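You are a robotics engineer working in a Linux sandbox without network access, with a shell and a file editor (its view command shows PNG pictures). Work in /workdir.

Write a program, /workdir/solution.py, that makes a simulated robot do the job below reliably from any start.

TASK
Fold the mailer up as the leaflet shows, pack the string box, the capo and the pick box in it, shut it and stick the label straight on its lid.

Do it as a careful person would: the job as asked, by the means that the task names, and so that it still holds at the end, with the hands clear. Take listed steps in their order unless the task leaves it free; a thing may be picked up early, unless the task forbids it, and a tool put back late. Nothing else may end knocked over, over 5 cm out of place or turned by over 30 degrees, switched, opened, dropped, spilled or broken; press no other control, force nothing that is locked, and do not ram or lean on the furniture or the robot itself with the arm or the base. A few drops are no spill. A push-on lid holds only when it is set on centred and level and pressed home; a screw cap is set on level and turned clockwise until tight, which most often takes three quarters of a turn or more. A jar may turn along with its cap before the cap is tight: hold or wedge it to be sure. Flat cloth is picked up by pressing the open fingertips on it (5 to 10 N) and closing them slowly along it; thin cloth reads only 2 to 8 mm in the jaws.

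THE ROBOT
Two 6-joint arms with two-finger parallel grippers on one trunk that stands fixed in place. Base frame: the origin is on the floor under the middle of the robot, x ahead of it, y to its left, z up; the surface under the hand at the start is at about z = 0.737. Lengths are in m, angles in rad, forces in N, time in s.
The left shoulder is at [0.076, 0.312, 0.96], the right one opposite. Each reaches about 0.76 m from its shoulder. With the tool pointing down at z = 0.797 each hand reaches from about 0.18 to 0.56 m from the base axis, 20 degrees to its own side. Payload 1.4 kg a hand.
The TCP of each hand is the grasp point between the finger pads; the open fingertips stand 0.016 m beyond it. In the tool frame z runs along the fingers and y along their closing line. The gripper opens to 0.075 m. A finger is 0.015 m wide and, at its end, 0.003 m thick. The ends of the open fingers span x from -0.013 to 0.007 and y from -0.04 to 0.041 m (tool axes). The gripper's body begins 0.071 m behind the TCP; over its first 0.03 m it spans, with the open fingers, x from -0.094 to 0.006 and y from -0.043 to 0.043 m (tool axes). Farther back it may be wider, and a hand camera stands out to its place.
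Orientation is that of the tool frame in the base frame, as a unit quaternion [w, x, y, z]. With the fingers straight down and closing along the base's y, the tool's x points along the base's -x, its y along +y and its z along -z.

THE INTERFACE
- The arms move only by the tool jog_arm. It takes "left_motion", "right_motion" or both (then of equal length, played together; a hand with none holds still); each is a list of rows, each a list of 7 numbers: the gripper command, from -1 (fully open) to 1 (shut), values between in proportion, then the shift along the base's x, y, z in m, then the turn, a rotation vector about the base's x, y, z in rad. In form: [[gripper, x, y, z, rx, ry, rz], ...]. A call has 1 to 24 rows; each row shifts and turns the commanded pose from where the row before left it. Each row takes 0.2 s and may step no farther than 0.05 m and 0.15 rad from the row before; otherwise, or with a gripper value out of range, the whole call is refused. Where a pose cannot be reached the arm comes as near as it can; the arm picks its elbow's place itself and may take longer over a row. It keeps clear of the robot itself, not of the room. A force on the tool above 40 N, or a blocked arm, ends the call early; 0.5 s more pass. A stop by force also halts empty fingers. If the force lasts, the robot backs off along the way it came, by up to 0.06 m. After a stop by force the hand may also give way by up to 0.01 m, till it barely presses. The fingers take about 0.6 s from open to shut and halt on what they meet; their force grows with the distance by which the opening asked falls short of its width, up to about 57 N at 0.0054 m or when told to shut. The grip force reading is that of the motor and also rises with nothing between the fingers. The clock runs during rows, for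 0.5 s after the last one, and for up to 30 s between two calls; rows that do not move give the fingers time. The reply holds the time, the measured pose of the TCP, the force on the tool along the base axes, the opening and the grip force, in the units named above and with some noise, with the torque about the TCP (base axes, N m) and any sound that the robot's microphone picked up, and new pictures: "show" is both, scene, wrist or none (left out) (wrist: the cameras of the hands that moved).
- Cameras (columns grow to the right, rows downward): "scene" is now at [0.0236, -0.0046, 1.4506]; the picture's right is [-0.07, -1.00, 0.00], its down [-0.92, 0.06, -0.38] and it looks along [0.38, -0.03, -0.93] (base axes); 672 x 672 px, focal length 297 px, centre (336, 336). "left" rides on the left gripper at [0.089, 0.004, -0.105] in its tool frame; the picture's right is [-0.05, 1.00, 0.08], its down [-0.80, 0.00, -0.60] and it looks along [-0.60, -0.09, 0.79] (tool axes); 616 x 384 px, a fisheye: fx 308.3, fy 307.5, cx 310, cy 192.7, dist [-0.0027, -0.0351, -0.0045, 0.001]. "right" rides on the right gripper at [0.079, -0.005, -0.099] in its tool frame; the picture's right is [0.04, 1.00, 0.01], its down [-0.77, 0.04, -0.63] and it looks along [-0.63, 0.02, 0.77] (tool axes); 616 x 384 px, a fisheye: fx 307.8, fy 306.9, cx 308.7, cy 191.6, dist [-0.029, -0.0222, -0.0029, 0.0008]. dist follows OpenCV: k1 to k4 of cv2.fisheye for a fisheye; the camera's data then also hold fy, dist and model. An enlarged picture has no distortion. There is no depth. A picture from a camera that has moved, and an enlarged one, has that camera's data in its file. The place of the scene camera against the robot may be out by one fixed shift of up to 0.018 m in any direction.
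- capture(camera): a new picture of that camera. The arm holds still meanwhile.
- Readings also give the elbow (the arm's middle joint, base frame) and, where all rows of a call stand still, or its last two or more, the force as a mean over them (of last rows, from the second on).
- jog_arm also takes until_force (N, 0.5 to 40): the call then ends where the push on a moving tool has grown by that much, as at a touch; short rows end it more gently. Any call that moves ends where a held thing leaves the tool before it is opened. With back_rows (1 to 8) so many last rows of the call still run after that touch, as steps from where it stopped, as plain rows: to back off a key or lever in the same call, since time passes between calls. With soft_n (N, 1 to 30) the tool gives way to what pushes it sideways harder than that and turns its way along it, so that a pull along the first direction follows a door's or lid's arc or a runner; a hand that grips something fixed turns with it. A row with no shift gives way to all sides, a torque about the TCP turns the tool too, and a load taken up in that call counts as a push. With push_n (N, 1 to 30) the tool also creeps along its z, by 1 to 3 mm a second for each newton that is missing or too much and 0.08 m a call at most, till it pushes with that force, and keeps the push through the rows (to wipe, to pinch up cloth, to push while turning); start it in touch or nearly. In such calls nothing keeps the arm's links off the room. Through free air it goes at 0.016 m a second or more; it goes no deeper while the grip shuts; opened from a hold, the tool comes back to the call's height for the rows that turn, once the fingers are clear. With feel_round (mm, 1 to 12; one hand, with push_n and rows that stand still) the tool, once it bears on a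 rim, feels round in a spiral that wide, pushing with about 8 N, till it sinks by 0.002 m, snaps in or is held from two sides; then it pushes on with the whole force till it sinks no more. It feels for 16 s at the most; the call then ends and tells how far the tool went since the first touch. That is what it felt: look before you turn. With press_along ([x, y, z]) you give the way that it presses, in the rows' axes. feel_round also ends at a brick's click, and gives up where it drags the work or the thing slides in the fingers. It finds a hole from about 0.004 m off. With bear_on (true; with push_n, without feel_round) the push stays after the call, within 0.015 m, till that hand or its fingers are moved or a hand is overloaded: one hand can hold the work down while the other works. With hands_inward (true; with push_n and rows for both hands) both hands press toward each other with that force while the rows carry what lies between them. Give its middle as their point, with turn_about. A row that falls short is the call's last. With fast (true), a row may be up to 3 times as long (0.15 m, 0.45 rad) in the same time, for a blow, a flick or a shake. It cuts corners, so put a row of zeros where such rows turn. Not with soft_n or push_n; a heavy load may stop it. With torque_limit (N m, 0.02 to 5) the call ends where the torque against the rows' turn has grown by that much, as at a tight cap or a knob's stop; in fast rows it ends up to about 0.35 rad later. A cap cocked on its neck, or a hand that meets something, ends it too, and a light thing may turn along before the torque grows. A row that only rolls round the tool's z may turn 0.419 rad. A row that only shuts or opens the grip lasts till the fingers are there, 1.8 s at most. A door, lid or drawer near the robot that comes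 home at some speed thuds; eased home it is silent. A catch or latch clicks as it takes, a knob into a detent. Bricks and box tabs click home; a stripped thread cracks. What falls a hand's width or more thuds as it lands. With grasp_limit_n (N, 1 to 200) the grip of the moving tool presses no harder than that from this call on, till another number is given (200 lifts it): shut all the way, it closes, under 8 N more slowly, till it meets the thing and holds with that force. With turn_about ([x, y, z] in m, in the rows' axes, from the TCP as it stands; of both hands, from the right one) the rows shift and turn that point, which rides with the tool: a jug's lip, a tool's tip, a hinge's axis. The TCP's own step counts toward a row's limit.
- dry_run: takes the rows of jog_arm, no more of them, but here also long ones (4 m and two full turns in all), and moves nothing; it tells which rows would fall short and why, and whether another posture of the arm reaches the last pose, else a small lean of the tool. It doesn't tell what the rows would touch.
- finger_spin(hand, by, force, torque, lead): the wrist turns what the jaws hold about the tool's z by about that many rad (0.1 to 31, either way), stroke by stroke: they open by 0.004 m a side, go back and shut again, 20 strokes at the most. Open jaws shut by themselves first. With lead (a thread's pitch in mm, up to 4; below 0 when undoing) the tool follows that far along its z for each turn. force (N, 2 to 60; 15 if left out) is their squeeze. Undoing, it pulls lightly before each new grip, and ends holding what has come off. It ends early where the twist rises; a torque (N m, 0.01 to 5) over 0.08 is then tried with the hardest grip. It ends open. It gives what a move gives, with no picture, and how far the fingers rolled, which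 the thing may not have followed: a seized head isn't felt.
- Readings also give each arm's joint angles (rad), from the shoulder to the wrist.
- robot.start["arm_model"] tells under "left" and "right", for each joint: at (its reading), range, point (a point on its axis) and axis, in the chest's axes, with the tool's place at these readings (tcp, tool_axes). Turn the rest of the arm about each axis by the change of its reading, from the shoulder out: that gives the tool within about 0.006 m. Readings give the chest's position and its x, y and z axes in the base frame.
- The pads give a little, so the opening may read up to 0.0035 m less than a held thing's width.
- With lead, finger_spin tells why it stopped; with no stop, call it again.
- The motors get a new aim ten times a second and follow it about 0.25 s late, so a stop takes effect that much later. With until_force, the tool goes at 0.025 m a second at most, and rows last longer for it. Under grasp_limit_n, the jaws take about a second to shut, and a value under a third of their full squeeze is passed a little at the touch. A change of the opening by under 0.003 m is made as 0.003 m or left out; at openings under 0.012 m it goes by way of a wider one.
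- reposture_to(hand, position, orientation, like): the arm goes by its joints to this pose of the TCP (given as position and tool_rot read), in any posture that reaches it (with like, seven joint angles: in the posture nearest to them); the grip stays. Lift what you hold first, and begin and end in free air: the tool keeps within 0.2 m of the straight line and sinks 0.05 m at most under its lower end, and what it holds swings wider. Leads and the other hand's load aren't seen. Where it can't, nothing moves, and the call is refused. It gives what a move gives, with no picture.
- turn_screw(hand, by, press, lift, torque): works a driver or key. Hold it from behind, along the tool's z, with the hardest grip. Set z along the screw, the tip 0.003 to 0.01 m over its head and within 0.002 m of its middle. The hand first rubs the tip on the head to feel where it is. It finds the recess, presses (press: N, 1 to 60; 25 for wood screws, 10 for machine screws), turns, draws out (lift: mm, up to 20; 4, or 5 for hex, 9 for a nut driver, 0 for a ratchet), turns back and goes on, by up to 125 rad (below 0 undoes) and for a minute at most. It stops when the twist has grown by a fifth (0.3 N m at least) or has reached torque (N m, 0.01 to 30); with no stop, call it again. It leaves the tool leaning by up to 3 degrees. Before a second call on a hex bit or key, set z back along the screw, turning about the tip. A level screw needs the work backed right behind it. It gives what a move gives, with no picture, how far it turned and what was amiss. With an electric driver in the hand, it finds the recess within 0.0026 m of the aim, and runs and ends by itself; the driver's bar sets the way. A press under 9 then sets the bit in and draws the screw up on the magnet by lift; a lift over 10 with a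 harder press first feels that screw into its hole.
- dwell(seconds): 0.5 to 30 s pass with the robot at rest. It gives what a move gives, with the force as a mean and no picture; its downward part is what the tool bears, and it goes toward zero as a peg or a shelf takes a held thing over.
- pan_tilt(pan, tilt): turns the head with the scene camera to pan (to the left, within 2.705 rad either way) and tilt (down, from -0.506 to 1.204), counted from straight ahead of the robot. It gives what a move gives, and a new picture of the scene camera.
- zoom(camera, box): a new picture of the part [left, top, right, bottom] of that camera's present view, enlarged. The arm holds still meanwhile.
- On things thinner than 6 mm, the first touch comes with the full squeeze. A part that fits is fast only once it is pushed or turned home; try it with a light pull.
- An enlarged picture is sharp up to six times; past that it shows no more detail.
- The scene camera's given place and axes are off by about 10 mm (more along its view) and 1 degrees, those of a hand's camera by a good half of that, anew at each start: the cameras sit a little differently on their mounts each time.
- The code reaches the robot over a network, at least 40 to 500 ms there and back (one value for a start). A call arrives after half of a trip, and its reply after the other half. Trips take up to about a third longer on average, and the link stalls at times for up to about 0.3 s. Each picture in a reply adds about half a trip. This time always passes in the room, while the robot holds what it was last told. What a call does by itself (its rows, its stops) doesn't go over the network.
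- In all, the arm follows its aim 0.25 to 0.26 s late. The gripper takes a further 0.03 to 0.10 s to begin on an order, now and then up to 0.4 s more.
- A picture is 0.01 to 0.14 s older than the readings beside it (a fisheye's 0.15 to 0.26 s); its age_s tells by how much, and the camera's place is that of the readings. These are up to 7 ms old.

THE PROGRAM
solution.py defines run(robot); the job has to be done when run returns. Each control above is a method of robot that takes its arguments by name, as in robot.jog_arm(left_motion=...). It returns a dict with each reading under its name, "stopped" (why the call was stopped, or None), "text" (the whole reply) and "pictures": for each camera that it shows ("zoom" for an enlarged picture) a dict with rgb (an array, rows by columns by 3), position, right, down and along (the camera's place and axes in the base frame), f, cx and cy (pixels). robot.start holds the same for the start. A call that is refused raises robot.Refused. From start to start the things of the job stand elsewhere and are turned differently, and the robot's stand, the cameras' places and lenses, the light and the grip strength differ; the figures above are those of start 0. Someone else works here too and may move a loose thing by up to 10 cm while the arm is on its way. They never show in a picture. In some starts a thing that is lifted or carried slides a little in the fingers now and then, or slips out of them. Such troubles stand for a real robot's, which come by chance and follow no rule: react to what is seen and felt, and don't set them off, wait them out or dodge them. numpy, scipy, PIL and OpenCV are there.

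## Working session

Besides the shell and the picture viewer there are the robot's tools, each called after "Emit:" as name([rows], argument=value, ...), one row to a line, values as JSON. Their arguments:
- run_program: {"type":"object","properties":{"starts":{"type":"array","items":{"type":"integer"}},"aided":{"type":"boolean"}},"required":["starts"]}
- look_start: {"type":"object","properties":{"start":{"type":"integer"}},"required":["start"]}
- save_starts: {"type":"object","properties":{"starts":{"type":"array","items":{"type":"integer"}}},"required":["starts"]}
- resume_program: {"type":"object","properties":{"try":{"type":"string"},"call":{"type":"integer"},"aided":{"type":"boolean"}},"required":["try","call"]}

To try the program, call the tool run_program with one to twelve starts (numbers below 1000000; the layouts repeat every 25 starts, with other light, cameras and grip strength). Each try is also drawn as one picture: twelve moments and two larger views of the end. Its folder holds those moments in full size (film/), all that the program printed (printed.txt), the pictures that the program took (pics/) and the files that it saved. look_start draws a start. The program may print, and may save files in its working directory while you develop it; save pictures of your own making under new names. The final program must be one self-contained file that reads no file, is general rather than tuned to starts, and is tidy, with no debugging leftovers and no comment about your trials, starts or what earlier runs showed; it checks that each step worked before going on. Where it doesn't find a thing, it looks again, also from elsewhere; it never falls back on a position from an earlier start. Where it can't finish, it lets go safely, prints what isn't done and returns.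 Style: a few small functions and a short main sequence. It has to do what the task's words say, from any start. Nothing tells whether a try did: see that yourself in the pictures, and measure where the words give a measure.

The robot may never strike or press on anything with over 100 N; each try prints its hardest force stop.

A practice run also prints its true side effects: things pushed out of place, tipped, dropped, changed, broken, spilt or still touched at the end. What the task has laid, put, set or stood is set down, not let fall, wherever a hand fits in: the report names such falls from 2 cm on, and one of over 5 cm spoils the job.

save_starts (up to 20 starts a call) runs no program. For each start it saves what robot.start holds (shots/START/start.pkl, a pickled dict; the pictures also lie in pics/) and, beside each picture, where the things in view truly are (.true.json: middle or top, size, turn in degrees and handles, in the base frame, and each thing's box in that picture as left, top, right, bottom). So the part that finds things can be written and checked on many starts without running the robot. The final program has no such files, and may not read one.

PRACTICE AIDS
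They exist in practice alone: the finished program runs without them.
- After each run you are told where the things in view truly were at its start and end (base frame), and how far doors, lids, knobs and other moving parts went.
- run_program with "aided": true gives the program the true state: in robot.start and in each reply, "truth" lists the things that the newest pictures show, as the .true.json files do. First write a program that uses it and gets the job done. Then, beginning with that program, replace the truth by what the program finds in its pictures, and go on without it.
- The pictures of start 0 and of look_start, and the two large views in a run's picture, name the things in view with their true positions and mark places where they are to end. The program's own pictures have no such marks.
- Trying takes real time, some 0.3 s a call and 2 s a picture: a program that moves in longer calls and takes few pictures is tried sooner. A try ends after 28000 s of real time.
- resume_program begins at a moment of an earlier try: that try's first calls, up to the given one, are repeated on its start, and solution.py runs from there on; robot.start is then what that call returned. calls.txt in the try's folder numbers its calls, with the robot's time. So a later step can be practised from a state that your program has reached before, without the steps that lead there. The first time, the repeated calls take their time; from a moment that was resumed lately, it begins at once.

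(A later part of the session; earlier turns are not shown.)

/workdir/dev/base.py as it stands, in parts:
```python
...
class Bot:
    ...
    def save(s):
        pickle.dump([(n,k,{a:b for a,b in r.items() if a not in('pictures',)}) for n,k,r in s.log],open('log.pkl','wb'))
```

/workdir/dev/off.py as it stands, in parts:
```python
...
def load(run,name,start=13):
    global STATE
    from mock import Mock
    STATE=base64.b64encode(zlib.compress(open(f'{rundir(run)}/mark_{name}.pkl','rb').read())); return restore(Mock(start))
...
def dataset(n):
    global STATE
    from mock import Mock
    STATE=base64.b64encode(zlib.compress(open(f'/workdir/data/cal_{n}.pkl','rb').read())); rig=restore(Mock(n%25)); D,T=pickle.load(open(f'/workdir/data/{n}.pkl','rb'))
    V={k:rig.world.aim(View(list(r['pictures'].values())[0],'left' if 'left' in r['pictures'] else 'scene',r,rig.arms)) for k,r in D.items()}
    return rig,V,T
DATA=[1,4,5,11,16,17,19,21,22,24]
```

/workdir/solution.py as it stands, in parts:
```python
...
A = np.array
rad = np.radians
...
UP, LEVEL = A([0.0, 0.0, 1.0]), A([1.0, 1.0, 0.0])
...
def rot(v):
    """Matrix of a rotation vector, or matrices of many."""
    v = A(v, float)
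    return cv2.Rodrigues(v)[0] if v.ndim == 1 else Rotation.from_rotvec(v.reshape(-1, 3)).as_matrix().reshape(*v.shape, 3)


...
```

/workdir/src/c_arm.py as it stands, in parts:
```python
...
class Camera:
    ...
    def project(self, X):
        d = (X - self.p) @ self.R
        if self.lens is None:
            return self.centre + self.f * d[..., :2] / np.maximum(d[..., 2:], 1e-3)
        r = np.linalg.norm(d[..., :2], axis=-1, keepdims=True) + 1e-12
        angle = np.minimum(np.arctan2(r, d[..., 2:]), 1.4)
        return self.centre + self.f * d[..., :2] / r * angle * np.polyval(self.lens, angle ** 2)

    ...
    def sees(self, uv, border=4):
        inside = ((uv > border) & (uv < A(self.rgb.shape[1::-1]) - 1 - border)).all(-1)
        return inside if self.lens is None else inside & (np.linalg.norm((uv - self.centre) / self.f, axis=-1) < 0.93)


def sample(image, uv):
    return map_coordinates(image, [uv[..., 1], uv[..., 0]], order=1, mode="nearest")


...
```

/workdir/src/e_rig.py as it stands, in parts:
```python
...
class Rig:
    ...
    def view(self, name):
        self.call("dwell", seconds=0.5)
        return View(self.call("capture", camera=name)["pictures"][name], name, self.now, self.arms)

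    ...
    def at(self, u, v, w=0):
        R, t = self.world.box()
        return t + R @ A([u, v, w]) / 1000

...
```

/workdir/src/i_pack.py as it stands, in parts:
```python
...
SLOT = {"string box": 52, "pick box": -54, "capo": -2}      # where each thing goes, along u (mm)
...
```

```bash
cd /workdir && for f in x15 x20 x23 x24 x25 x26 x27 x28 x29 x30 x31 x32 x33; do echo "### $f"; cat dev/$f.py; done
```

```text
### x15
def run(robot):
    rig=restore(robot); w=rig.world; L,R=HANDS
    way=set_to(rig,L,list(front_sweep_options(rig,L,158)),[(abs(u+10)/15+abs(v-10)/15,u,v) for u in(-10,5,20,40) for v in(10,25)],22,['front'],front=158)
    rig.move({L:way[1:2]}); WATCH[0]='hand'
    print(rig.track(L,way[2:])); rig.call('dwell',seconds=3)
    rig.trim[L]*=0; rig.move({L:[above(p,0) for p in way[-1:-8:-1]],R:[rig.goal[R].moved(force=-22*UP)]},step=.015); rig.shift(L,UP*.04); let_up(rig,R); look(rig,front=92); mark(rig,'fup')
    handle(rig,'back')
    way=set_to(rig,L,list(lid_raise_options(rig,L,106)),[(abs(u)/30+abs(v-10)/15,u,v) for u in(0,20,40) for v in(10,0,-15)],13,['lid','wingL'],back=101,lid=10)
    rig.move({L:way[1:3]},step=.015); rig.move({L:way[3:-3]},step=.015,wait=15); peek(rig,0,0,half=.2); rig.move({L:way[-3:]},step=.025); let_up(rig,R); look(rig,back=57); mark(rig,'half')
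    way=set_to(rig,L,list(lid_over_options(rig,L,158)),[(0,186,0)],24,['tuck','lid','back'],back=160)
    rig.move({L:way[1:2]},step=.015)
    for a,b in((2,6),(6,7),(7,8),(8,9),(9,10)): rig.move({L:way[a:b]},step=.02); peek(rig,0,0,half=.2)
    rig.call('dwell',seconds=3); peek(rig,0,0,half=.2)
    rig.move({L:way[10:]},step=.025); let_up(rig,R); look(rig,back=92); mark(rig,'walls')
### x20
def run(robot):
    rig=restore(robot); w=rig.world; L,R=HANDS
    take_wall(rig,L); bear_on(rig,L,22); look(rig); mark(rig,'held'); ears(rig,R); mark(rig,'ears')
    side(rig,R); bear_on(rig,L,0); rig.move({L:[rig.goal[L].moved(gap=.04),rig.goal[L].moved(-.06*rig.goal[L].R[:,2],gap=.04)]},step=.015)
    rig.travel(PARK); look(rig); mark(rig,'tray')
### x23
def run(robot):
    rig=restore(robot); w=rig.world; L,R=HANDS
    look(rig); true_obstacles(rig)
    for n in SLOT: pack(rig,n); print(n,rig.now['t'])
    rig.travel(PARK); look(rig); mark(rig,'packed')
    for n in SLOT:
        t=things(rig).get(n); print(n,t and (rig.local(A(t['centre'])),t['yaw']))
    lidprep(rig,R,L)
def lidprep(rig,a,b):
    w=rig.world
    ways=rig.best({a:list(lid_hold_options(rig,a)),b:list(tuck_fold_options(rig,b,165))},{a:w.card(['lid','wing'+END[a]]),b:w.card(['tuck','lid'])})
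    rig.travel({h:ways[h][0] for h in ways}); st(rig,a,ways[a][1:],.02,'hold',wait=3,grasp_limit_n=200); mark(rig,'lidheld')
    way=ways[b]; rig.move({b:way[1:2]})
    for k in(2,5,8): rig.push(b,way[k:k+3],step=.012); peek(rig,0,30,100,.2)
    rig.call('dwell',seconds=3); rig.push(b,way[-3:],step=.015); look(rig,tuck=92); mark(rig,'tuck')
    way=rig.best({b:list(wing_fold_options(rig,b,155))},{b:w.card(['wing'+END[b],'lid'])})[b]
    rig.travel({b:way[0]}); sp(rig,b,way[1:-3],.012,'wing',wait=15); rig.push(b,way[-3:],step=.015); look(rig,**{'wing'+END[b]:88}); mark(rig,'wing1')
### x24
def run(robot):
    rig=restore(robot); w=rig.world; b,a=HANDS
    WATCH[0]='scene'; flap(rig,b,'wing'+END[b]); WATCH[0]=None; flap(rig,b,'tuck')
    g=rig.goal[a].moved(force=np.zeros(3)); rig.move({a:[g.moved(gap=.05),g.moved(-.09*g.R[:,2],gap=.05)]},step=.02); look(rig)
    flap(rig,a,'wing'+END[a]); rig.travel({a:PARK[a]}); look(rig); mark(rig,'ready')
    way=rig.best({b:[(0,shut_way(rig,b))]},{b:w.card(['lid','tuck'])})[b]
    for k in range(len(way)): st(rig,b,way[k:k+1],.012,str(k))
    rig.travel(PARK); look(rig,lid=90); mark(rig,'shut')
### x25
def run(robot):
    rig=restore(robot); w=rig.world; b,a=HANDS
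    way=rig.best({b:list(flap_fold_options(rig,b,'tuck'))},{b:w.card(['lid','tuck'])})[b]
    rig.move({b:[above(way[6],.03)]}); print(rig.track(b,way[6:-4],.02)); rig.trim[b]*=0; sp(rig,b,way[-4:-2],.012,'squeeze',wait=2)
    g=rig.goal[a].moved(force=np.zeros(3)); rig.move({a:[g.moved(gap=.05),g.moved(-.1*g.R[:,2],gap=.05)]},step=.02); look(rig); mark(rig,'ready')
    way=rig.best({b:[(0,shut_way(rig,b))]},{b:w.card(['lid','tuck'])})[b]
    for k in range(len(way)): st(rig,b,way[k:k+1],.012,str(k),wait=10*(k==len(way)-2))
    look(rig,lid=90); mark(rig,'shut')
### x26
def bring(rig,h,x,y,yaw):
    w=rig.world; take_wall(rig,h)
    for k in range(3):
        b=w.x[w.BOX]; d=A([x-b[0],y-b[1],0]); turn=rad(yaw)-b[5]
        if np.linalg.norm(d)<.008 and abs(turn)<rad(2): break
        carry(rig,h,d,turn); look(rig)
    g=rig.goal[h]; rig.move({h:[g.moved(gap=.04),g.moved(-.06*g.R[:,2],gap=.04)]},step=.015); look(rig)
def run(robot):
    rig=restore(robot); w=rig.world; L,R=HANDS; w.expect(4,lid=5,tuck=0); look(rig); print(rig.now['t'])
    rig.move({L:[rig.goal[L]]},grasp_limit_n=200)
    bring(rig,L,.41,.035,-90); mark(rig,'placed')
    back=twist(rig,R,'wingR',122,True); let_up(rig,L); rig.trim[L]*=0; rig.move({L:back[:1]})
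    back=twist(rig,L,'wingL',122,True); twist(rig,L,'tuck',105); shut(rig,L)
### x27
def run(robot):
    rig=restore(robot); w=rig.world; L,R=HANDS
    back=wing(rig,R); let_up(rig,L); rig.trim[L]*=0; rig.move({L:back[:1]})
    wing(rig,L); tuck(rig,L); shut(rig,L)
### x28
def run(robot):
    rig=restore(robot); w=rig.world; L,R=HANDS
    shut(rig,L)
def HOOK(rig):
    g=rig.goal['left']; st(rig,'left',[g.moved(gap=.018)],wait=18); st(rig,'left',[g],wait=2)
### x29
def run(robot):
    rig=restore(robot); w=rig.world; L,R=HANDS
    def go(g,x,z,ry=0,n=3):
        rig.call('jog_arm',left_motion=[[1-2*g/75,x/n/1000,0,z/n/1000,0,ry/n,0]]*n); rig.view(L); Rb=w.box()[0]
        print(rig.local(rig.pose(L)[0]).round(),(A(rig.now['left_wrist_force'])@Rb).round(),end=''); tell(rig)
    go(0,0,-60); go(0,-3,-20); go(0,-3,-15); go(0,0,-15); go(0,0,-12); go(0,0,-12); rig.call('dwell',seconds=4)
    go(0,0,30); go(0,0,90); rig.call('dwell',seconds=30); look(rig); rig.call('dwell',seconds=30); look(rig)
### x30
def run(robot):
    rig=restore(robot); w=rig.world; L,R=HANDS
    let_up(rig,R); rig.trim[R]*=0; rig.shift(R,rig.way(1,.4)*.09); rig.travel(PARK); look(rig); true_obstacles(rig); mark(rig,'closed')
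    c=A([.572,-.274,.825]); Rl=rot(UP*rad(-74))
    rig.close_view(c,.12); print(things(rig).get('label'),things(rig).get('label feeder'))
    for d,tilt,tw in(([0,-.10,.03],50,[0,-1,0]),([.09,-.06,.0],60,[1,-.6,0])):
        try:
            rig.travel({R:Pose(c+Rl@d,leaning(Rl@tw,tilt,0),OPEN)}); rig.view(R)
        except Trouble as e: print(e)
### x31
def lab(rig,tag,c=None,half=.1):
    rig.close_view(rig.goal['right'].p+A([.03,0,0]) if c is None else c,half); t=things(rig).get('label'); rig.view('right'); t=things(rig).get('label',t)
    print(tag,'g%.1f'%(rig.gap('right')*1000),t and (t['centre'],t['yaw'],t['tilt'],t['size'],t['foot_top_z']),rig.pose('right')[0]*1000)
def run(robot):
    rig=restore(robot); w=rig.world; L,R=HANDS
    c=A([.568,-.2785,.825]); Rl=rot(UP*rad(-74.8))
    H=Hinge.__new__(Hinge); H.point=c+Rl@[0,-.025,0]; H.flat=-Rl[:,1]; H.axis=np.cross(H.flat,UP)
    T=H.tool(35,0,-1); P=Pose(H.at(5,35),T,.036)
    rig.obstacles.pop('feeder')
    rig.travel({R:P.moved(-.05*T[:,2])}); rig.move({R:[P.moved(.003*T[:,2])]},step=.012); rig.settle(R); lab(rig,'at'); mark(rig,'atlabel')
    rig.move({R:[P.moved(gap=.02),P.moved(gap=0.)]},wait=4,grasp_limit_n=200); lab(rig,'shut')
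    for k in range(1,5):
        rig.move({R:[P.moved(UP*.02*k,gap=0.)]},step=.006); lab(rig,'up')
    mark(rig,'peeled')
    rig.travel({R:Pose(rig.at(19,-28,130),tilted(rig,(0,-1),50,(1,0,0))),L:Pose(rig.at(-110,0,110),tilted(rig,(-1,0),55,(0,0,1)),OPEN)}); lab(rig,'over'); rig.view(L); mark(rig,'over')
### x32
def lab(rig,tag,h='left'):
    rig.view(h); t=things(rig).get('label')
    print(tag,'g%.1f'%(rig.gap('right')*1000),t and (t['centre'],t['yaw'],t['tilt'],t['foot_top_z']),rig.local(rig.pose('right')[0]),end=''); tell(rig)
def run(robot):
    rig=restore(robot); w=rig.world; L,R=HANDS
    T=rig.goal[R].R; p=rig.at(17,25,57); lab(rig,'laid',R)
    way=rig.best({L:[((tilt/35)**2,[Pose(p+.02*UP,R_),Pose(p,R_,0.,-6*UP)]) for tilt,R_ in LEANS]})[L]
    rig.travel({L:way[0]}); press_down(rig,{L:way[1]}); lab(rig,'pin',R); mark(rig,'pinned')
    g=rig.goal[R]; n=T[:,1]*np.sign(T[2,1])
    rig.move({R:[g.moved(n*.006,gap=.012)]},wait=3); lab(rig,'open',R)
    rig.move({R:[rig.goal[R].moved(rig.way(0,-1)*.012)]},step=.004); lab(rig,'out',R)
    rig.move({R:[rig.goal[R].moved(rig.way(0,-1)*.012)]},step=.004); lab(rig,'out',R)
    rig.move({R:[rig.goal[R].moved(rig.way(0,-1)*.02)]},step=.006); lab(rig,'out',R); mark(rig,'free')
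    let_up(rig,L,R); lab(rig,'up',R); rig.travel(PARK); peek(rig,0,0,57,.13); print(things(rig).get('label'))
### x33
def sig(rig):
    w=rig.world; out=[]
    for h in HANDS:
        s=SIDE[h]; S=[]
        for p,R in((rig.at(0,0)+[0,-s*.15,0],leaning([0,-s,0],30,0)),(rig.at(0,0)+[.1,-s*.1,.1],leaning([0,-s,0],70,0)),(rig.at(0,0),DOWN)):
            q=rig.arms[h].inverse(p,R)
            def f(x): Rb,t=w.box(x); return (rig.arms[h].forward(q+x[w.OFFSET[h]])[0]-t)@Rb
            J=A([(f(w.x+1e-5*e)-f(w.x))/1e-5 for e in np.eye(len(w.x))]).T; S.append(np.sqrt(np.trace(J@w.P@J.T))*1000)
        out.append(A(S))
    return out
def run(robot):
    rig=Rig(robot); w=rig.world
    if MOCK(rig): World.see=lambda *a,**k:.9; World.see_fingertips=lambda s,v:True; World.search_turn=lambda s,v:None
    find_blank(rig); T=things(rig)
    D={}
    def shots(tag):
        for k,(y,half) in enumerate(((.0,.6),(.4,.36),(-.3,.33))):
            v=rig.close_view(A([.5,y,TABLE]),half); T.update(things(rig)); D[tag,k]=dict(rig.now)
    shots('before'); rig.now['truth']=list(T.values()); true_obstacles(rig)
    for h in HANDS: calibrate(rig,h)
    rig.park(); v=rig.close_view(rig.at(0,60),.29); print('%.2f'%w.see(v),*sig(rig),'err',(rig.at(0,0,1.4)-T['mailer']['centre'])*1000,'t',rig.now['t'])
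    for n,half in(('capo',.19),('label',.11)):
        rig.close_view(A(T[n]['centre']),half); T.update(things(rig)); D[n]=dict(rig.now)
    mark(rig,'cal'); true_obstacles(rig)
    for n in SLOT:
        try:
            thing=rig.obstacles.pop(n); ops=[(d,way[:2]) for d,way in pack_options(rig,thing,0)]
            way=rig.best({'left':ops})['left']; rig.obstacles[n]=thing; rig.travel({'left':way[0]}); rig.view('left'); D['hand',n]=dict(rig.now)
        except Trouble as e: print(n,e)
    pickle.dump((D,T),open('data.pkl','wb'))
```

```bash
cd /workdir && cat > /tmp/t10.py <<'E'
exec(open('/workdir/dev/off.py').read())
ims=[]
for n in DATA:
    rig,V,T=dataset(n)
    ims.append(cv2.resize(V['capo'].rgb,(380,380),interpolation=cv2.INTER_AREA))
    if n==DATA[0]: print({k:v.rgb.shape for k,v in V.items()}, list(T))
Image.fromarray(np.vstack([np.hstack(ims[:5]),np.hstack(ims[5:])])).save('/tmp/a.png')
E
python3 /tmp/t10.py
```

```text
{('before', 0): (672, 672, 3), ('before', 1): (672, 672, 3), ('before', 2): (672, 672, 3), 'capo': (672, 672, 3), 'label': (672, 672, 3), ('hand', 'string box'): (384, 616, 3), ('hand', 'pick box'): (384, 616, 3), ('hand', 'capo'): (384, 616, 3)} ['mailer', 'string box', 'mailer inside', 'capo', 'pick box', 'label', 'black player clock key', 'chess clock', 'mailer left inner wall', 'mailer left front ear', 'mailer left wall top', 'mailer left outer wall', 'mailer tuck flap', 'spares tray', 'mailer left back ear', 'empty can']
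```

View /tmp/a.png

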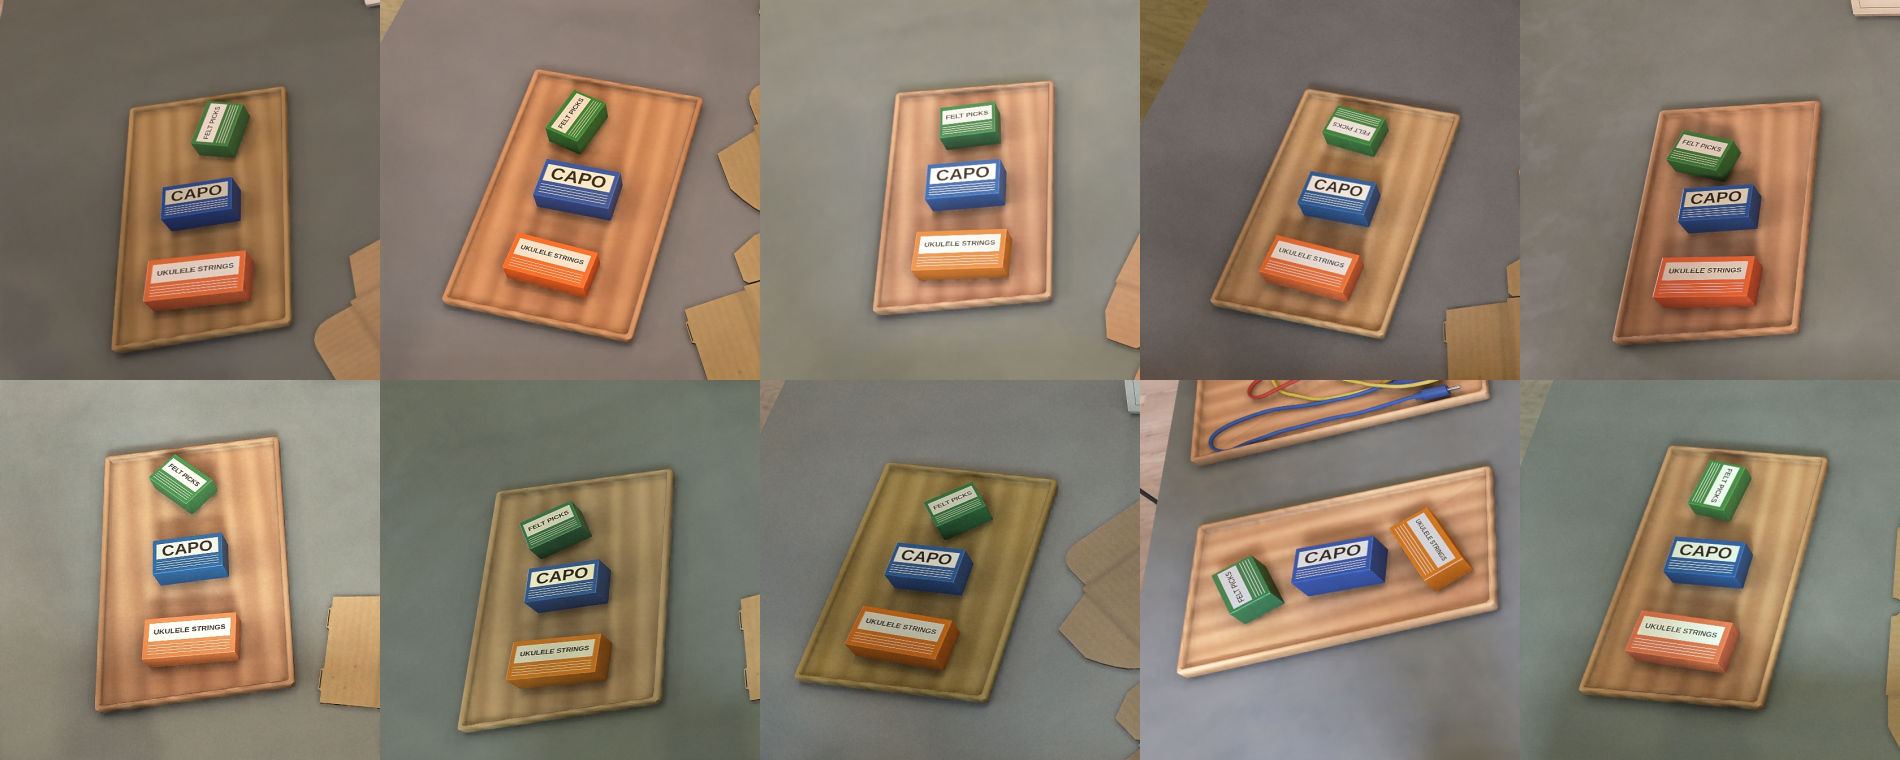

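```bash
cd /workdir && cat > /tmp/t10.py <<'E'
exec(open('/workdir/dev/off.py').read())
rows=[]
def feats(rgb):
    s=np.log(cv2.GaussianBlur(rgb.astype(np.float32),(0,0),1)+8)
    return s[...,0]-s[...,1], s[...,0]-s[...,2], 2*(s[...,0]-s[...,1])+ (s[...,0]-s[...,2])
for n in DATA:
    rig,V,T=dataset(n); col=[]
    for key,hs in(('capo',130),(('hand','string box'),150)):
        if key not in V: col+=[np.zeros((150,150,3),np.uint8)]*4; continue
        v=V[key]; u=v.project(A(T['string box']['centre'])); crop=cv2.getRectSubPix(v.rgb,(2*hs,2*hs),tuple(map(float,u)))
        col.append(cv2.resize(crop,(150,150),interpolation=cv2.INTER_AREA))
        for f,sc in zip(feats(crop),(.4,.8,1.4)):
            g=np.clip((f-np.median(f))/sc*128+100,0,255).astype(np.uint8); col.append(cv2.resize(np.dstack([g]*3),(150,150),interpolation=cv2.INTER_AREA))
    rows.append(np.vstack(col))
Image.fromarray(np.hstack(rows)).save('/tmp/a.png')
E
python3 /tmp/t10.py
```

```text
(no output)
```

Emit:
save_starts(starts=[25,26,27,28,29,30,31,32,33,34,35,36,37,38,39,40,41,42,43,47])

```text
shots/25: start.pkl, pics/000_scene.true.json, pics/000_right.true.json, pics/000_left.true.json
shots/26: start.pkl, pics/000_scene.true.json, pics/000_right.true.json, pics/000_left.true.json
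shots/27: start.pkl, pics/000_scene.true.json, pics/000_right.true.json, pics/000_left.true.json
shots/28: start.pkl, pics/000_scene.true.json, pics/000_right.true.json, pics/000_left.true.json
shots/29: start.pkl, pics/000_scene.true.json, pics/000_right.true.json, pics/000_left.true.json
shots/30: start.pkl, pics/000_scene.true.json, pics/000_right.true.json, pics/000_left.true.json
shots/31: start.pkl, pics/000_scene.true.json, pics/000_right.true.json, pics/000_left.true.json
shots/32: start.pkl, pics/000_scene.true.json, pics/000_right.true.json, pics/000_left.true.json
shots/33: start.pkl, pics/000_scene.true.json, pics/000_right.true.json, pics/000_left.true.json
shots/34: start.pkl, pics/000_scene.true.json, pics/000_right.true.json, pics/000_left.true.json
shots/35: start.pkl, pics/000_scene.true.json, pics/000_right.true.json, pics/000_left.true.json
shots/36: start.pkl, pics/000_scene.true.json, pics/000_right.true.json, pics/000_left.true.json
shots/37: start.pkl, pics/000_scene.true.json, pics/000_right.true.json, pics/000_left.true.json
shots/38: start.pkl, pics/000_scene.true.json, pics/000_right.true.json, pics/000_left.true.json
shots/39: start.pkl, pics/000_scene.true.json, pics/000_right.true.json, pics/000_left.true.json
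shots/40: start.pkl, pics/000_scene.true.json, pics/000_right.true.json, pics/000_left.true.json
shots/41: start.pkl, pics/000_scene.true.json, pics/000_right.true.json, pics/000_left.true.json
shots/42: start.pkl, pics/000_scene.true.json, pics/000_right.true.json, pics/000_left.true.json
shots/43: start.pkl, pics/000_scene.true.json, pics/000_right.true.json, pics/000_left.true.json
shots/47: start.pkl, pics/000_scene.true.json, pics/000_right.true.json, pics/000_left.true.json
```

View /tmp/a.png

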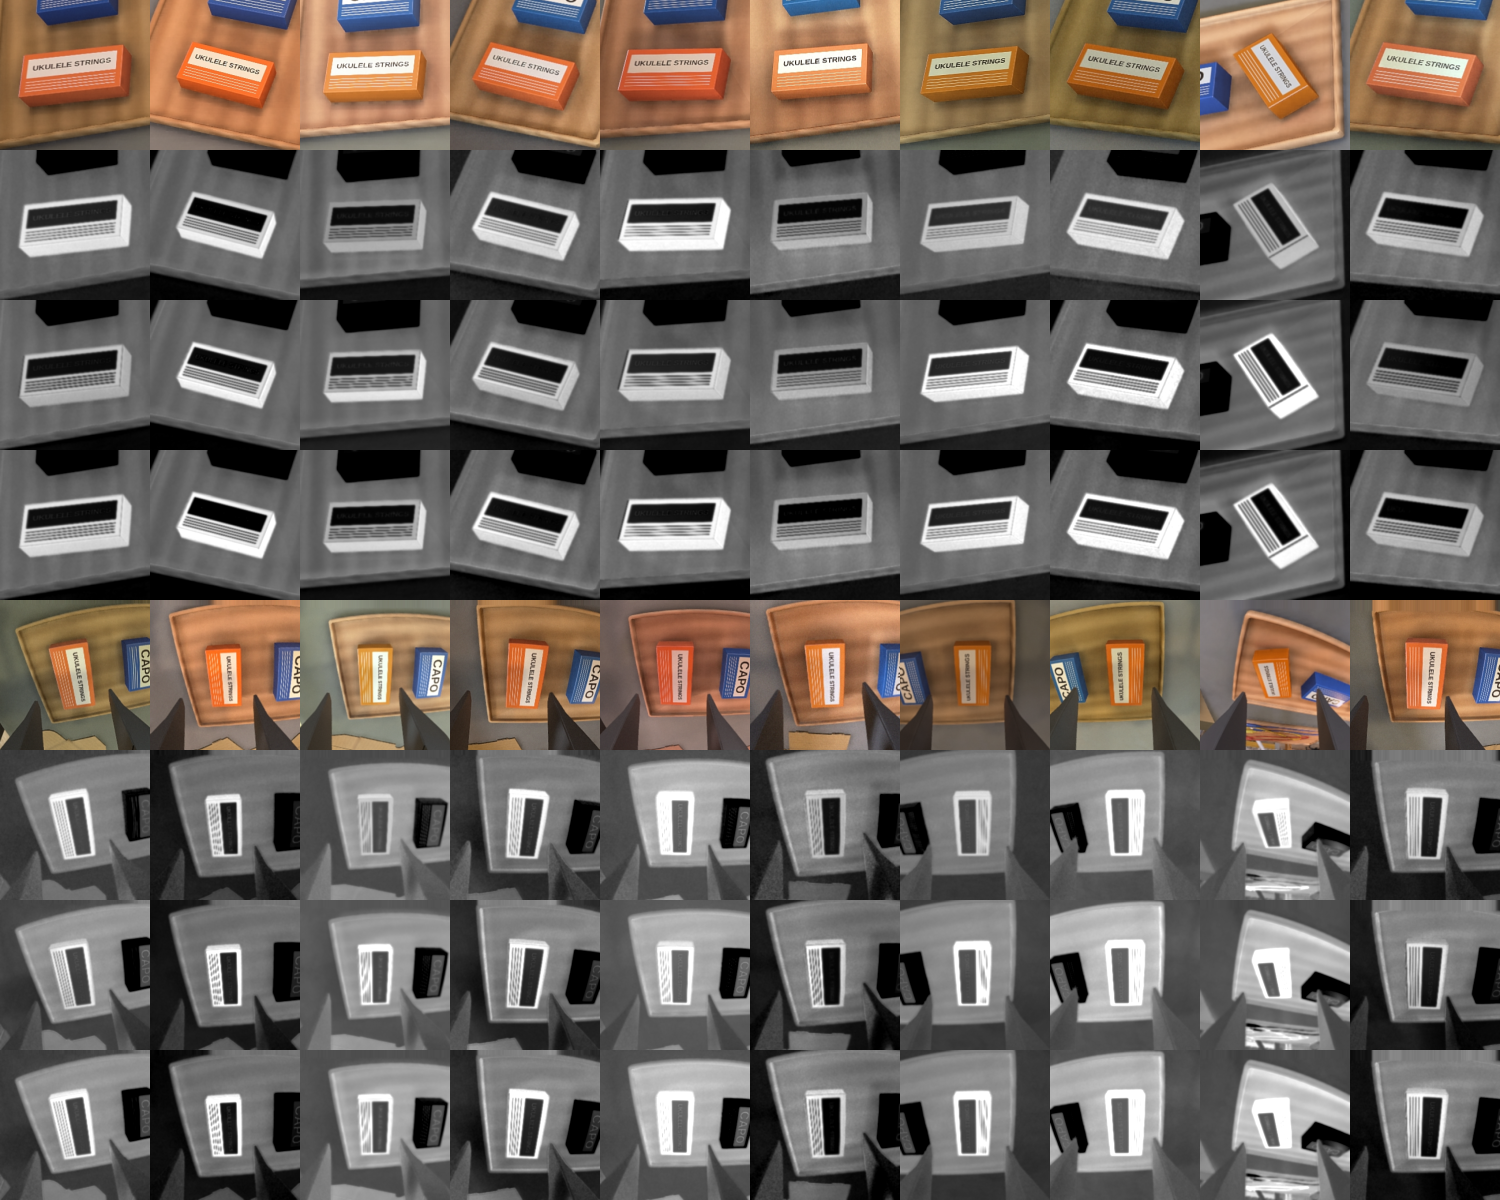

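```bash
cd /workdir && cat > /tmp/t11.py <<'E'
import json
def T(n):
    d={}
    for c in['scene','left','right']:
        for t in json.load(open(f'/workdir/shots/{n}/pics/000_{c}.true.json'))['things']: d[t['name']]=t
    return d
for n in(0,1,5,22):
    a,b=T(n),T(n+25)
    for k in('mailer','string box','capo','pick box','label'):
        print(n,k,*[(t[k]['centre'],t[k]['yaw'],t[k]['size']) if k in t else None for t in(a,b)])
E
python3 /tmp/t11.py
```

```text
0 mailer ([0.401, -0.107, 0.739], -34.0, [0.196, 0.123, 0.003]) ([0.401, -0.107, 0.739], -34.0, [0.196, 0.123, 0.003])
0 string box ([0.373, 0.289, 0.752], -86.0, [0.081, 0.04, 0.021]) ([0.373, 0.289, 0.752], -86.0, [0.081, 0.04, 0.021])
0 capo ([0.459, 0.3, 0.753], -82.0, [0.075, 0.043, 0.022]) ([0.459, 0.3, 0.753], -82.0, [0.075, 0.043, 0.022])
0 pick box ([0.559, 0.306, 0.753], -177.0, [0.058, 0.04, 0.021]) ([0.559, 0.306, 0.753], -177.0, [0.058, 0.04, 0.021])
0 label ([0.484, -0.361, 0.812], -83.0, [0.06, 0.09, 0.0]) ([0.484, -0.361, 0.812], -83.0, [0.06, 0.09, 0.0])
1 mailer ([0.498, 0.035, 0.74], 36.0, [0.196, 0.123, 0.003]) ([0.498, 0.035, 0.74], 36.0, [0.196, 0.123, 0.003])
1 string box ([0.445, 0.419, 0.753], -82.0, [0.092, 0.045, 0.02]) ([0.445, 0.419, 0.753], -82.0, [0.092, 0.045, 0.02])
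1 capo ([0.532, 0.436, 0.754], -79.0, [0.068, 0.039, 0.022]) ([0.532, 0.436, 0.754], -79.0, [0.068, 0.039, 0.022])
1 pick box ([0.627, 0.438, 0.753], -5.0, [0.056, 0.039, 0.019]) ([0.627, 0.438, 0.753], -5.0, [0.056, 0.039, 0.019])
1 label ([0.649, -0.198, 0.813], -86.0, [0.06, 0.09, 0.0]) ([0.649, -0.198, 0.813], -86.0, [0.06, 0.09, 0.0])
5 mailer ([0.456, 0.017, 0.733], 159.0, [0.196, 0.123, 0.003]) ([0.456, 0.017, 0.733], 159.0, [0.196, 0.123, 0.003])
5 string box ([0.433, 0.306, 0.747], -88.0, [0.087, 0.043, 0.02]) ([0.433, 0.306, 0.747], -88.0, [0.087, 0.043, 0.02])
5 capo ([0.512, 0.313, 0.748], -85.0, [0.072, 0.041, 0.022]) ([0.512, 0.313, 0.748], -85.0, [0.072, 0.041, 0.022])
5 pick box ([0.586, 0.32, 0.747], -82.0, [0.057, 0.039, 0.021]) ([0.586, 0.32, 0.747], -82.0, [0.057, 0.039, 0.021])
5 label ([0.576, -0.315, 0.806], -87.0, [0.06, 0.09, 0.0]) ([0.576, -0.315, 0.806], -87.0, [0.06, 0.09, 0.0])
22 mailer ([0.359, 0.205, 0.744], -62.0, [0.196, 0.123, 0.003]) ([0.359, 0.205, 0.744], -62.0, [0.196, 0.123, 0.003])
22 string box ([0.552, 0.567, 0.757], -140.0, [0.083, 0.041, 0.019]) ([0.552, 0.567, 0.757], -140.0, [0.083, 0.041, 0.019])
22 capo ([0.532, 0.651, 0.759], -78.0, [0.074, 0.042, 0.023]) ([0.532, 0.651, 0.759], -78.0, [0.074, 0.042, 0.023])
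22 pick box ([0.506, 0.735, 0.757], 38.0, [0.057, 0.039, 0.019]) ([0.506, 0.735, 0.757], 38.0, [0.057, 0.039, 0.019])
22 label ([0.558, -0.072, 0.817], -78.0, [0.06, 0.09, 0.0]) ([0.558, -0.072, 0.817], -78.0, [0.06, 0.09, 0.0])
```

```bash
cd /workdir && cat > /tmp/t10.py <<'E'
exec(open('/workdir/dev/off.py').read())
ims=[];w=[]
for n in DATA:
    rig,V,T=dataset(n)
    ims.append(cv2.resize(V['label'].rgb,(300,300),interpolation=cv2.INTER_AREA)); w.append(cv2.resize(V['before',0].rgb,(300,300),interpolation=cv2.INTER_AREA))
Image.fromarray(np.vstack([np.hstack(ims[:5]),np.hstack(ims[5:]),np.hstack(w[:5]),np.hstack(w[5:])])).save('/tmp/a.png')
E
python3 /tmp/t10.py
```

```text
(no output)
```

View /tmp/a.png

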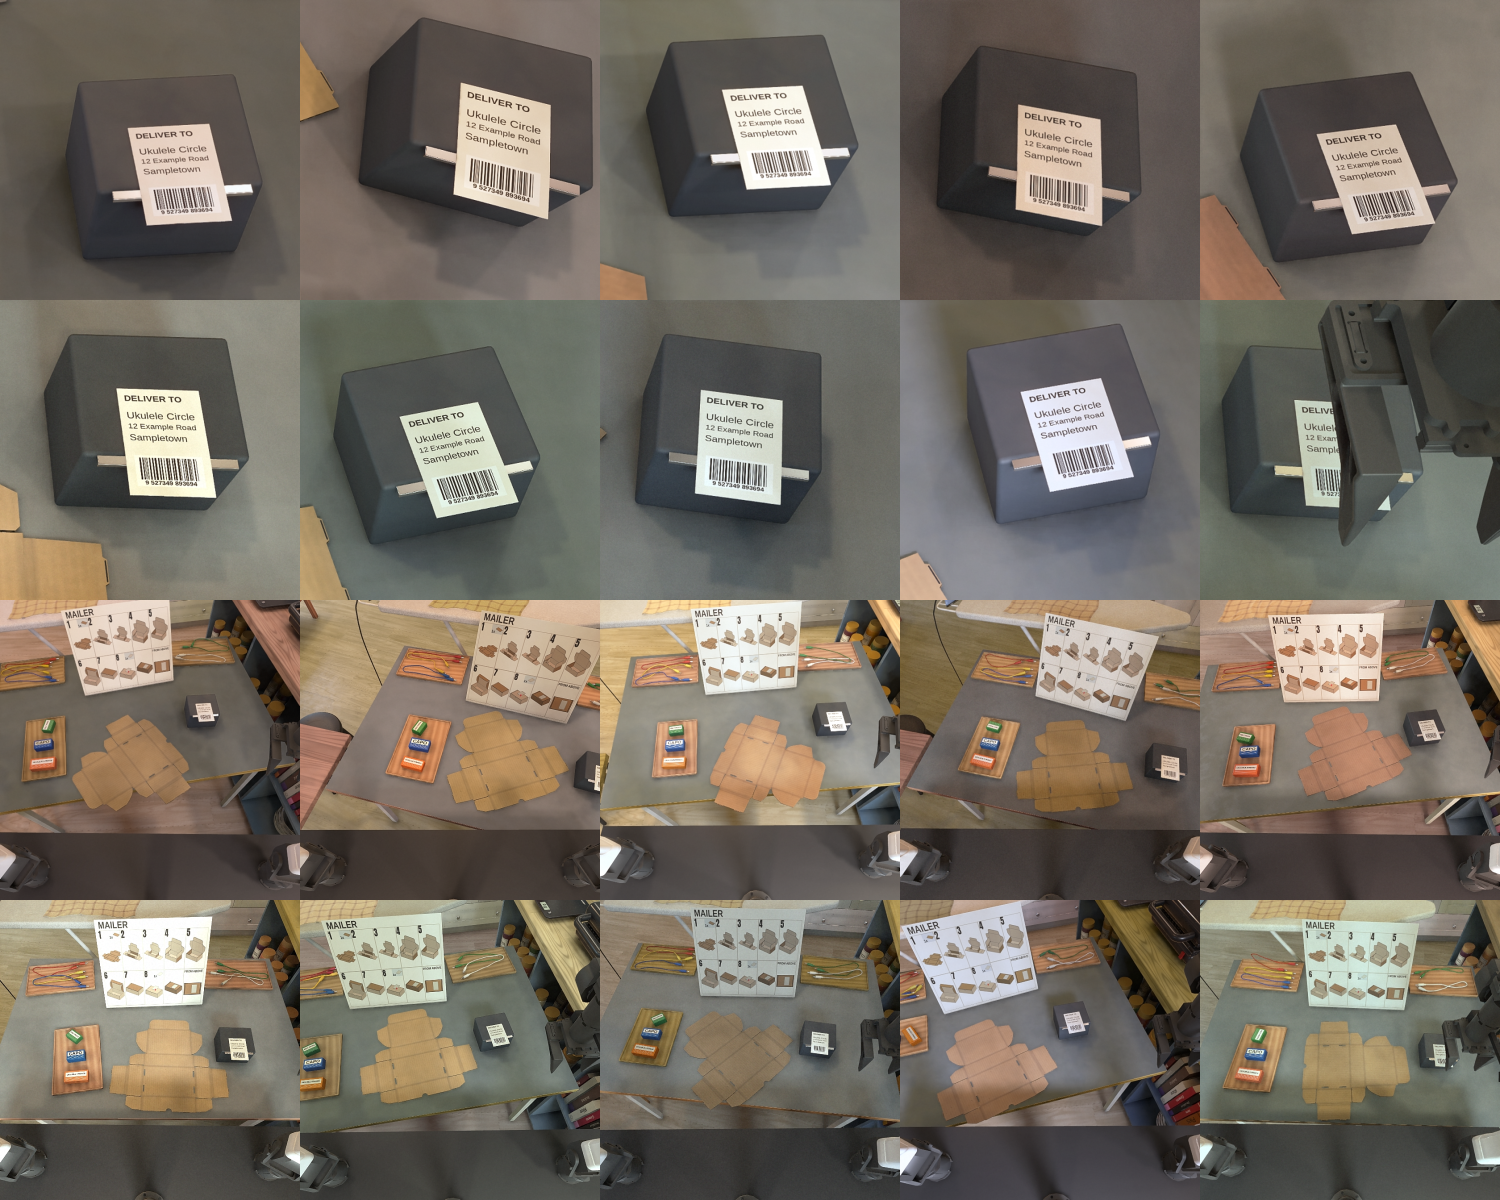

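```bash
cd /workdir && cat > /tmp/fb.py <<'E'
class Block(NamedTuple):
    middle: np.ndarray
    axes: np.ndarray
    half: np.ndarray

# Size, height of the underside over the table, and weights of log red, green and blue whose least sum marks the thing.
THINGS = {"string box": ((0.086, 0.043, 0.020), 0.0045, [(1.5, -1, -0.5)]),
          "capo": ((0.070, 0.040, 0.022), 0.0045, [(-1, 0, 1), (0, -1, 1)]),
          "pick box": ((0.055, 0.038, 0.020), 0.0045, [(-1, 1, 0), (0, 1, -1)]),
          "tray": ((0.28, 0.17, 0.009), 0, [(1, 0, -1)]),
          "label": ((0.09, 0.06, 0), 0.0744, [(0.3, 0.4, 0.3)])}

def find_block(view, size, z, weights, centre, far):
    step = max(far / 300, size[1] / 80)
    n = int(far / step)
    grid = centre * LEVEL + step * np.stack(np.meshgrid(*[np.arange(-n, n + 1)] * 2, 0), -1)[:, :, 0]
    image = (np.log(cv2.GaussianBlur(view.rgb.astype(np.float32), (0, 0), 0.7) + 8) @ A(weights).T).min(2)
    def disc(d):
        return cv2.getStructuringElement(cv2.MORPH_ELLIPSE, (int(d / step) | 1,) * 2)
    plan = np.minimum(*(cv2.morphologyEx((sample(image, uv) * view.sees(uv)).astype(np.float32), cv2.MORPH_CLOSE, disc(0.024))
                        for uv in (view.project(grid + UP * h) for h in (z, z + size[2]))))
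    plan = cv2.morphologyEx(plan, cv2.MORPH_OPEN, disc(0.012))
    DBG[:]=[plan]
    found = []
    for level in np.arange(0.15, plan.max(), 0.02):
        for outline in cv2.findContours((plan > level).astype(np.uint8), cv2.RETR_EXTERNAL, cv2.CHAIN_APPROX_SIMPLE)[0]:
            (x, y), (a, b), yaw = cv2.minAreaRect(outline)
            sides = (A([max(a, b), min(a, b)]) + 0.5) * step
            if np.abs(sides / size[:2] - 1).max() < 0.15 and cv2.contourArea(outline) > 0.86 * a * b:
                found.append(Block(grid[0, 0] + [x * step, y * step, z + size[2] / 2], rot(UP * rad((yaw + 90 * (a < b) + 90) % 180 - 90)), A([*sides, size[2]]) / 2))
    same = max(([b for b in found if np.linalg.norm(b.middle - a.middle) < 0.004] for a in found), key=len, default=[])
    DBG.append((len(same),len(found)))
    return same[len(same) // 2] if len(same) > 3 else None
DBG=[]
E
cat > /tmp/t10.py <<'E'
exec(open('/workdir/dev/off.py').read()); exec(open('/tmp/fb.py').read())
for n in DATA:
    rig,V,T=dataset(n); z=rig.at(0,0)[2]
    for name,(size,h,wt) in THINGS.items():
        t=T.get('spares tray' if name=='tray' else name); s=f'{n:2d} {name:10s}'; c=A((t or T['capo'])['centre'])
        for key,cen,far in((('before',0),A([.5,0,0]),.6),(('before',2 if name=='label' else 1),A([.5,-.3 if name=='label' else .45,0]),.4),('label' if name=='label' else 'capo',c,.19),(('hand',name),c,.15)):
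            if key not in V: continue
            t0=time.time(); b=find_block(V[key],size,z+h,wt,cen,far); s+=' | %2d/%2d'%DBG[1]
            if b and t:
                yaw=np.degrees(np.arctan2(b.axes[1,0],b.axes[0,0])); ty=t['yaw']+90*(t['size'][0]<t['size'][1])
                s+=' %4.1f %4.1f %4.1f° %2.0f %2.0f'%(*((b.middle-c)*1000)[:2],(yaw-ty+90)%180-90,*(b.half[:2]*2000-A(sorted(t['size'][:2])[::-1])*1000))
            else: s+=' '*22
        print(s)
print(time.time()-t0)
E
python3 /tmp/t10.py
```

```text
 1 string box |  3/ 3                       |  0/ 0                       | 27/27 -0.7 -2.1  0.0° -2 -0 |  9/ 9 -0.2 -1.2 -0.2° -1  0
 1 capo       |  0/ 0                       | 11/11 -1.8 -1.2  0.3° -3 -3 | 19/19 -1.7 -1.5  0.3° -3 -2 | 15/15 -1.3 -1.7  0.1° -3 -1
 1 pick box   |  0/ 0                       |  3/ 3                       | 11/11 -2.6 -2.4 -0.3° -3 -3 | 15/15 -1.3  0.6  0.2° -4 -2
 1 tray       | 20/20 -0.8 -1.1  0.1° -2  1 | 23/23 -0.7 -0.9  0.1° -2  0 | 25/25 -0.9 -1.1  0.2° -2 -1
 1 label      |  0/ 0                       |  0/ 0                       |  0/ 0                      
 4 string box | 16/16 -0.2 -1.9  0.3°  2  4 | 21/21 -0.6 -2.2  0.3° -0  1 | 29/29 -0.7 -2.4  0.3° -1 -0 | 35/35  0.1 -2.1 -0.1° -1 -0
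 4 capo       |  5/ 5 -1.5 -1.1 -1.0° -5 -4 |  7/ 7 -1.4 -1.2 -0.4° -4 -3 | 17/17 -1.4 -1.2 -0.1° -4 -3 | 15/15 -1.2 -1.2 -0.6° -2 -2
 4 pick box   |  0/ 0                       | 10/10 -1.0 -2.0 -0.3° -3 -3 | 15/15 -0.7 -2.3 -0.1° -1 -2 | 18/18  0.1 -0.3 -0.3° -2 -2
 4 tray       | 23/35                       |  0/ 0                       | 28/28                      
 4 label      |  0/ 0                       |  0/ 0                       |  6/ 6  0.2  4.1 -0.4°  1  8
 5 string box |  0/ 0                       |  0/ 0                       |  9/ 9 -0.7 -1.2 -0.1° -1  0 |  3/ 3                      
 5 capo       |  2/ 2                       |  6/ 6 -1.2  0.1  0.7° -2 -1 | 12/12 -1.2 -0.1  0.4° -2 -1 | 12/12  0.0 -2.4 -0.0° -1  0
 5 pick box   |  0/ 0                       |  5/ 5 -1.0  0.1  0.7° -4 -3 | 12/12 -1.0  0.3  0.1° -3 -2 |  2/ 2                      
 5 tray       | 16/23                       | 17/17                       | 17/17                      
 5 label      |  0/ 0                       |  0/ 0                       |  1/ 1                      
11 string box |  5/ 5  0.3 -1.5  0.1°  2  5 |  9/ 9 -0.3 -1.4 -0.3°  1  3 | 24/24 -0.6 -1.6 -0.0° -1 -0 | 16/16  0.3 -1.4 -0.4°  0  0
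11 capo       |  0/ 0                       |  7/ 7 -2.3 -1.2  0.7° -3 -2 | 13/13 -2.3 -1.4  0.7° -2 -2 | 12/12 -1.8 -3.4  0.2° -7 -1
11 pick box   |  1/ 1                       |  6/ 6 -3.1 -1.4  0.6° -5 -3 | 16/16 -3.0 -1.2  0.6° -3 -3 | 14/14 -5.3 -11.5 -0.6° -5 -0
11 tray       | 17/17                       | 17/18                       | 20/20                      
11 label      | 10/10  2.3 -1.4 -1.5°  0  2 |  8/ 8  2.4 -0.7 -0.1°  0  1 |  9/ 9  2.3 -0.8 -0.3°  1  1
16 string box |  7/11  1.5  0.1 -0.2°  2  6 | 10/10  1.3  0.1  0.1°  0  4 | 32/32  1.7  0.3 -0.5° -1  0 | 16/16  1.3 -1.0 -0.8° -1  0
16 capo       |  4/ 4  1.0  0.2 -1.2° -5 -1 |  9/ 9  1.0  0.6 -0.2° -3 -1 | 16/16  0.6  0.2  0.3° -3 -1 | 18/18  0.2 -0.7 -0.1° -2 -1
16 pick box   |  0/ 0                       |  7/ 7 -0.1 -0.8 -0.0° -3 -2 | 14/14 -0.1 -0.6 -0.0° -3 -2 |  5/ 5  0.1  0.9 -0.0° -2 -3
16 tray       | 19/21  1.2  0.0 -0.2°  1  0 | 20/20  1.2  0.0 -0.2°  1 -1 | 22/22  0.9 -0.1 -0.2°  0 -1
16 label      |  5/ 5  1.8  0.6 -0.3°  0  0 |  3/ 3                       |  3/ 3                      
17 string box |  0/ 0                       |  0/ 0                       |  3/ 3                       |  9/ 9  2.2  0.5 -3.5°  0  2
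17 capo       |  3/ 3                       |  8/ 8  1.7  2.3 -0.3° -3 -2 | 11/11  1.7  2.5  0.0° -3 -1 | 20/20  0.5 -0.3 -0.3° -2 -0
17 pick box   |  3/ 3                       | 12/12  1.6  0.2  0.1° -4 -3 | 16/16  1.6  0.3  0.3° -3 -2 |  9/ 9  1.8  1.2 -0.2° -3 -2
17 tray       | 13/31                       | 14/15                       | 16/16                      
17 label      | 16/16  2.0  3.0  1.0° -1  1 | 13/13  1.3  2.5 -0.7°  1  1 | 15/15  1.2  2.5 -0.6°  0  0
19 string box |  0/ 0                       | 25/25  1.3 -0.5  0.2° -0  1 | 34/34  1.2 -0.5  0.2° -1 -0 | 30/30  2.3  0.2  0.2° -1  0
19 capo       |  1/ 1                       |  7/ 7  0.1 -0.3 -0.3° -2 -2 | 10/10 -0.1 -0.4 -0.6° -2 -2 | 13/13  1.4 -1.9 -0.5° -3 -1
19 pick box   |  2/ 2                       | 13/13 -0.9 -1.1 -0.0° -3 -3 | 14/14 -0.8 -1.1 -0.0° -3 -3 |  8/ 8  2.0 -1.9  0.6° -4 -1
19 tray       |  6/ 6 551.9 -650.6 -86.5° 36  7 | 18/18  0.1 -0.6 -0.6° -1 -1 | 18/18  0.0 -0.4 -0.6° -1 -1
19 label      |  0/ 0                       |  5/ 5  0.0 -2.3 -0.0°  0  7 |  8/ 8  0.1 -2.8  0.1°  0  8
21 string box |  8/ 8  0.1 -1.0  0.4°  1  3 | 11/11 -0.1 -1.1 -0.3°  1  3 | 38/38 -0.3 -1.3 -0.1° -2 -0 | 12/12 -1.1  0.1  0.2° -1  1
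21 capo       |  0/ 0                       |  7/ 7 -0.8 -1.0  0.2° -3 -1 | 13/13 -0.9 -1.1  0.5° -2 -1 |  6/ 6 -0.5 -0.0  0.4° -6 -1
21 pick box   |  0/ 0                       | 10/10 -0.7 -1.1 -0.0° -0 -0 | 18/18 -0.4 -1.0 -0.5° -0 -0 |  7/ 7 -0.9 -1.0 -0.7° -0  0
21 tray       | 17/35                       | 19/19                       | 23/23                      
21 label      |  7/ 7  0.9  0.5  0.5°  0  0 |  9/ 9  0.8 -0.0  0.3°  1  1 | 12/12  0.3 -2.8  0.5°  1  6
22 string box |  5/ 5 -0.9 -0.5  1.2°  3  4 | 25/25 -1.1 -1.5 -0.2° -1  1 | 33/33 -1.3 -1.9 -0.5° -3 -1 | 15/15  1.4  1.3 -0.7° -1 -0
22 capo       |  0/ 0                       | 11/11 -1.7 -2.5 -0.1° -2 -1 | 21/21 -1.8 -2.6  0.1° -2 -1 |  0/ 0                      
22 pick box   |  0/ 0                       |  0/ 0                       |  6/ 6 -2.4 -3.2  0.3° -5 -3 |  6/ 6 -2.3  0.6 -0.3° -9 -3
22 tray       |  0/ 0                       | 14/14                       | 18/18                      
22 label      |  0/ 0                       |  0/ 0                       |  6/ 6  1.6 -3.1 -0.5°  1  8
24 string box |  0/ 0                       |  0/ 0                       | 10/10  1.2 -0.4  0.1° -0  0 |  0/ 0                      
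24 capo       |  3/ 3                       |  6/ 6  1.4 -0.8  0.6° -1 -0 | 15/15  1.3 -0.8  0.3° -2 -1 | 18/18  0.5 -1.0  0.2° -1 -1
24 pick box   |  0/ 0                       | 10/10  0.4 -1.1  0.0° -3 -3 | 18/18  0.5 -1.2 -0.2° -2 -3 | 17/17  0.8  1.8  0.0° -3 -2
24 tray       | 17/18                       | 17/17                       | 19/19                      
24 label      |  0/ 0                       |  0/ 0                       |  0/ 0                      
0.13002610206604004
```

```bash
cd /workdir && cat > /tmp/t10.py <<'E'
exec(open('/workdir/dev/off.py').read())
rows=[]
for n in (1,5,17,22):
    rig,V,T=dataset(n); row=[]
    for name in SLOT:
        t=T[name]; R=rot(UP*rad(t['yaw'])); s=A(t['size'])
        g=np.stack(np.meshgrid(np.linspace(-.75,.75,240),np.linspace(.75,-.75,150),.5),-1)[:,:,0]*s@R.T+t['centre']
        for key in('capo',('hand',name)):
            v=V[key]; uv=v.project(g); row.append(np.vstack([np.dstack([sample(v.rgb[...,k],uv) for k in range(3)]),np.dstack([sample(v.rgb.min(2),uv)]*3)]))
    rows.append(np.hstack(row))
Image.fromarray(np.vstack(rows)).save('/tmp/a.png')
E
python3 /tmp/t10.py
```

```text
(no output)
```

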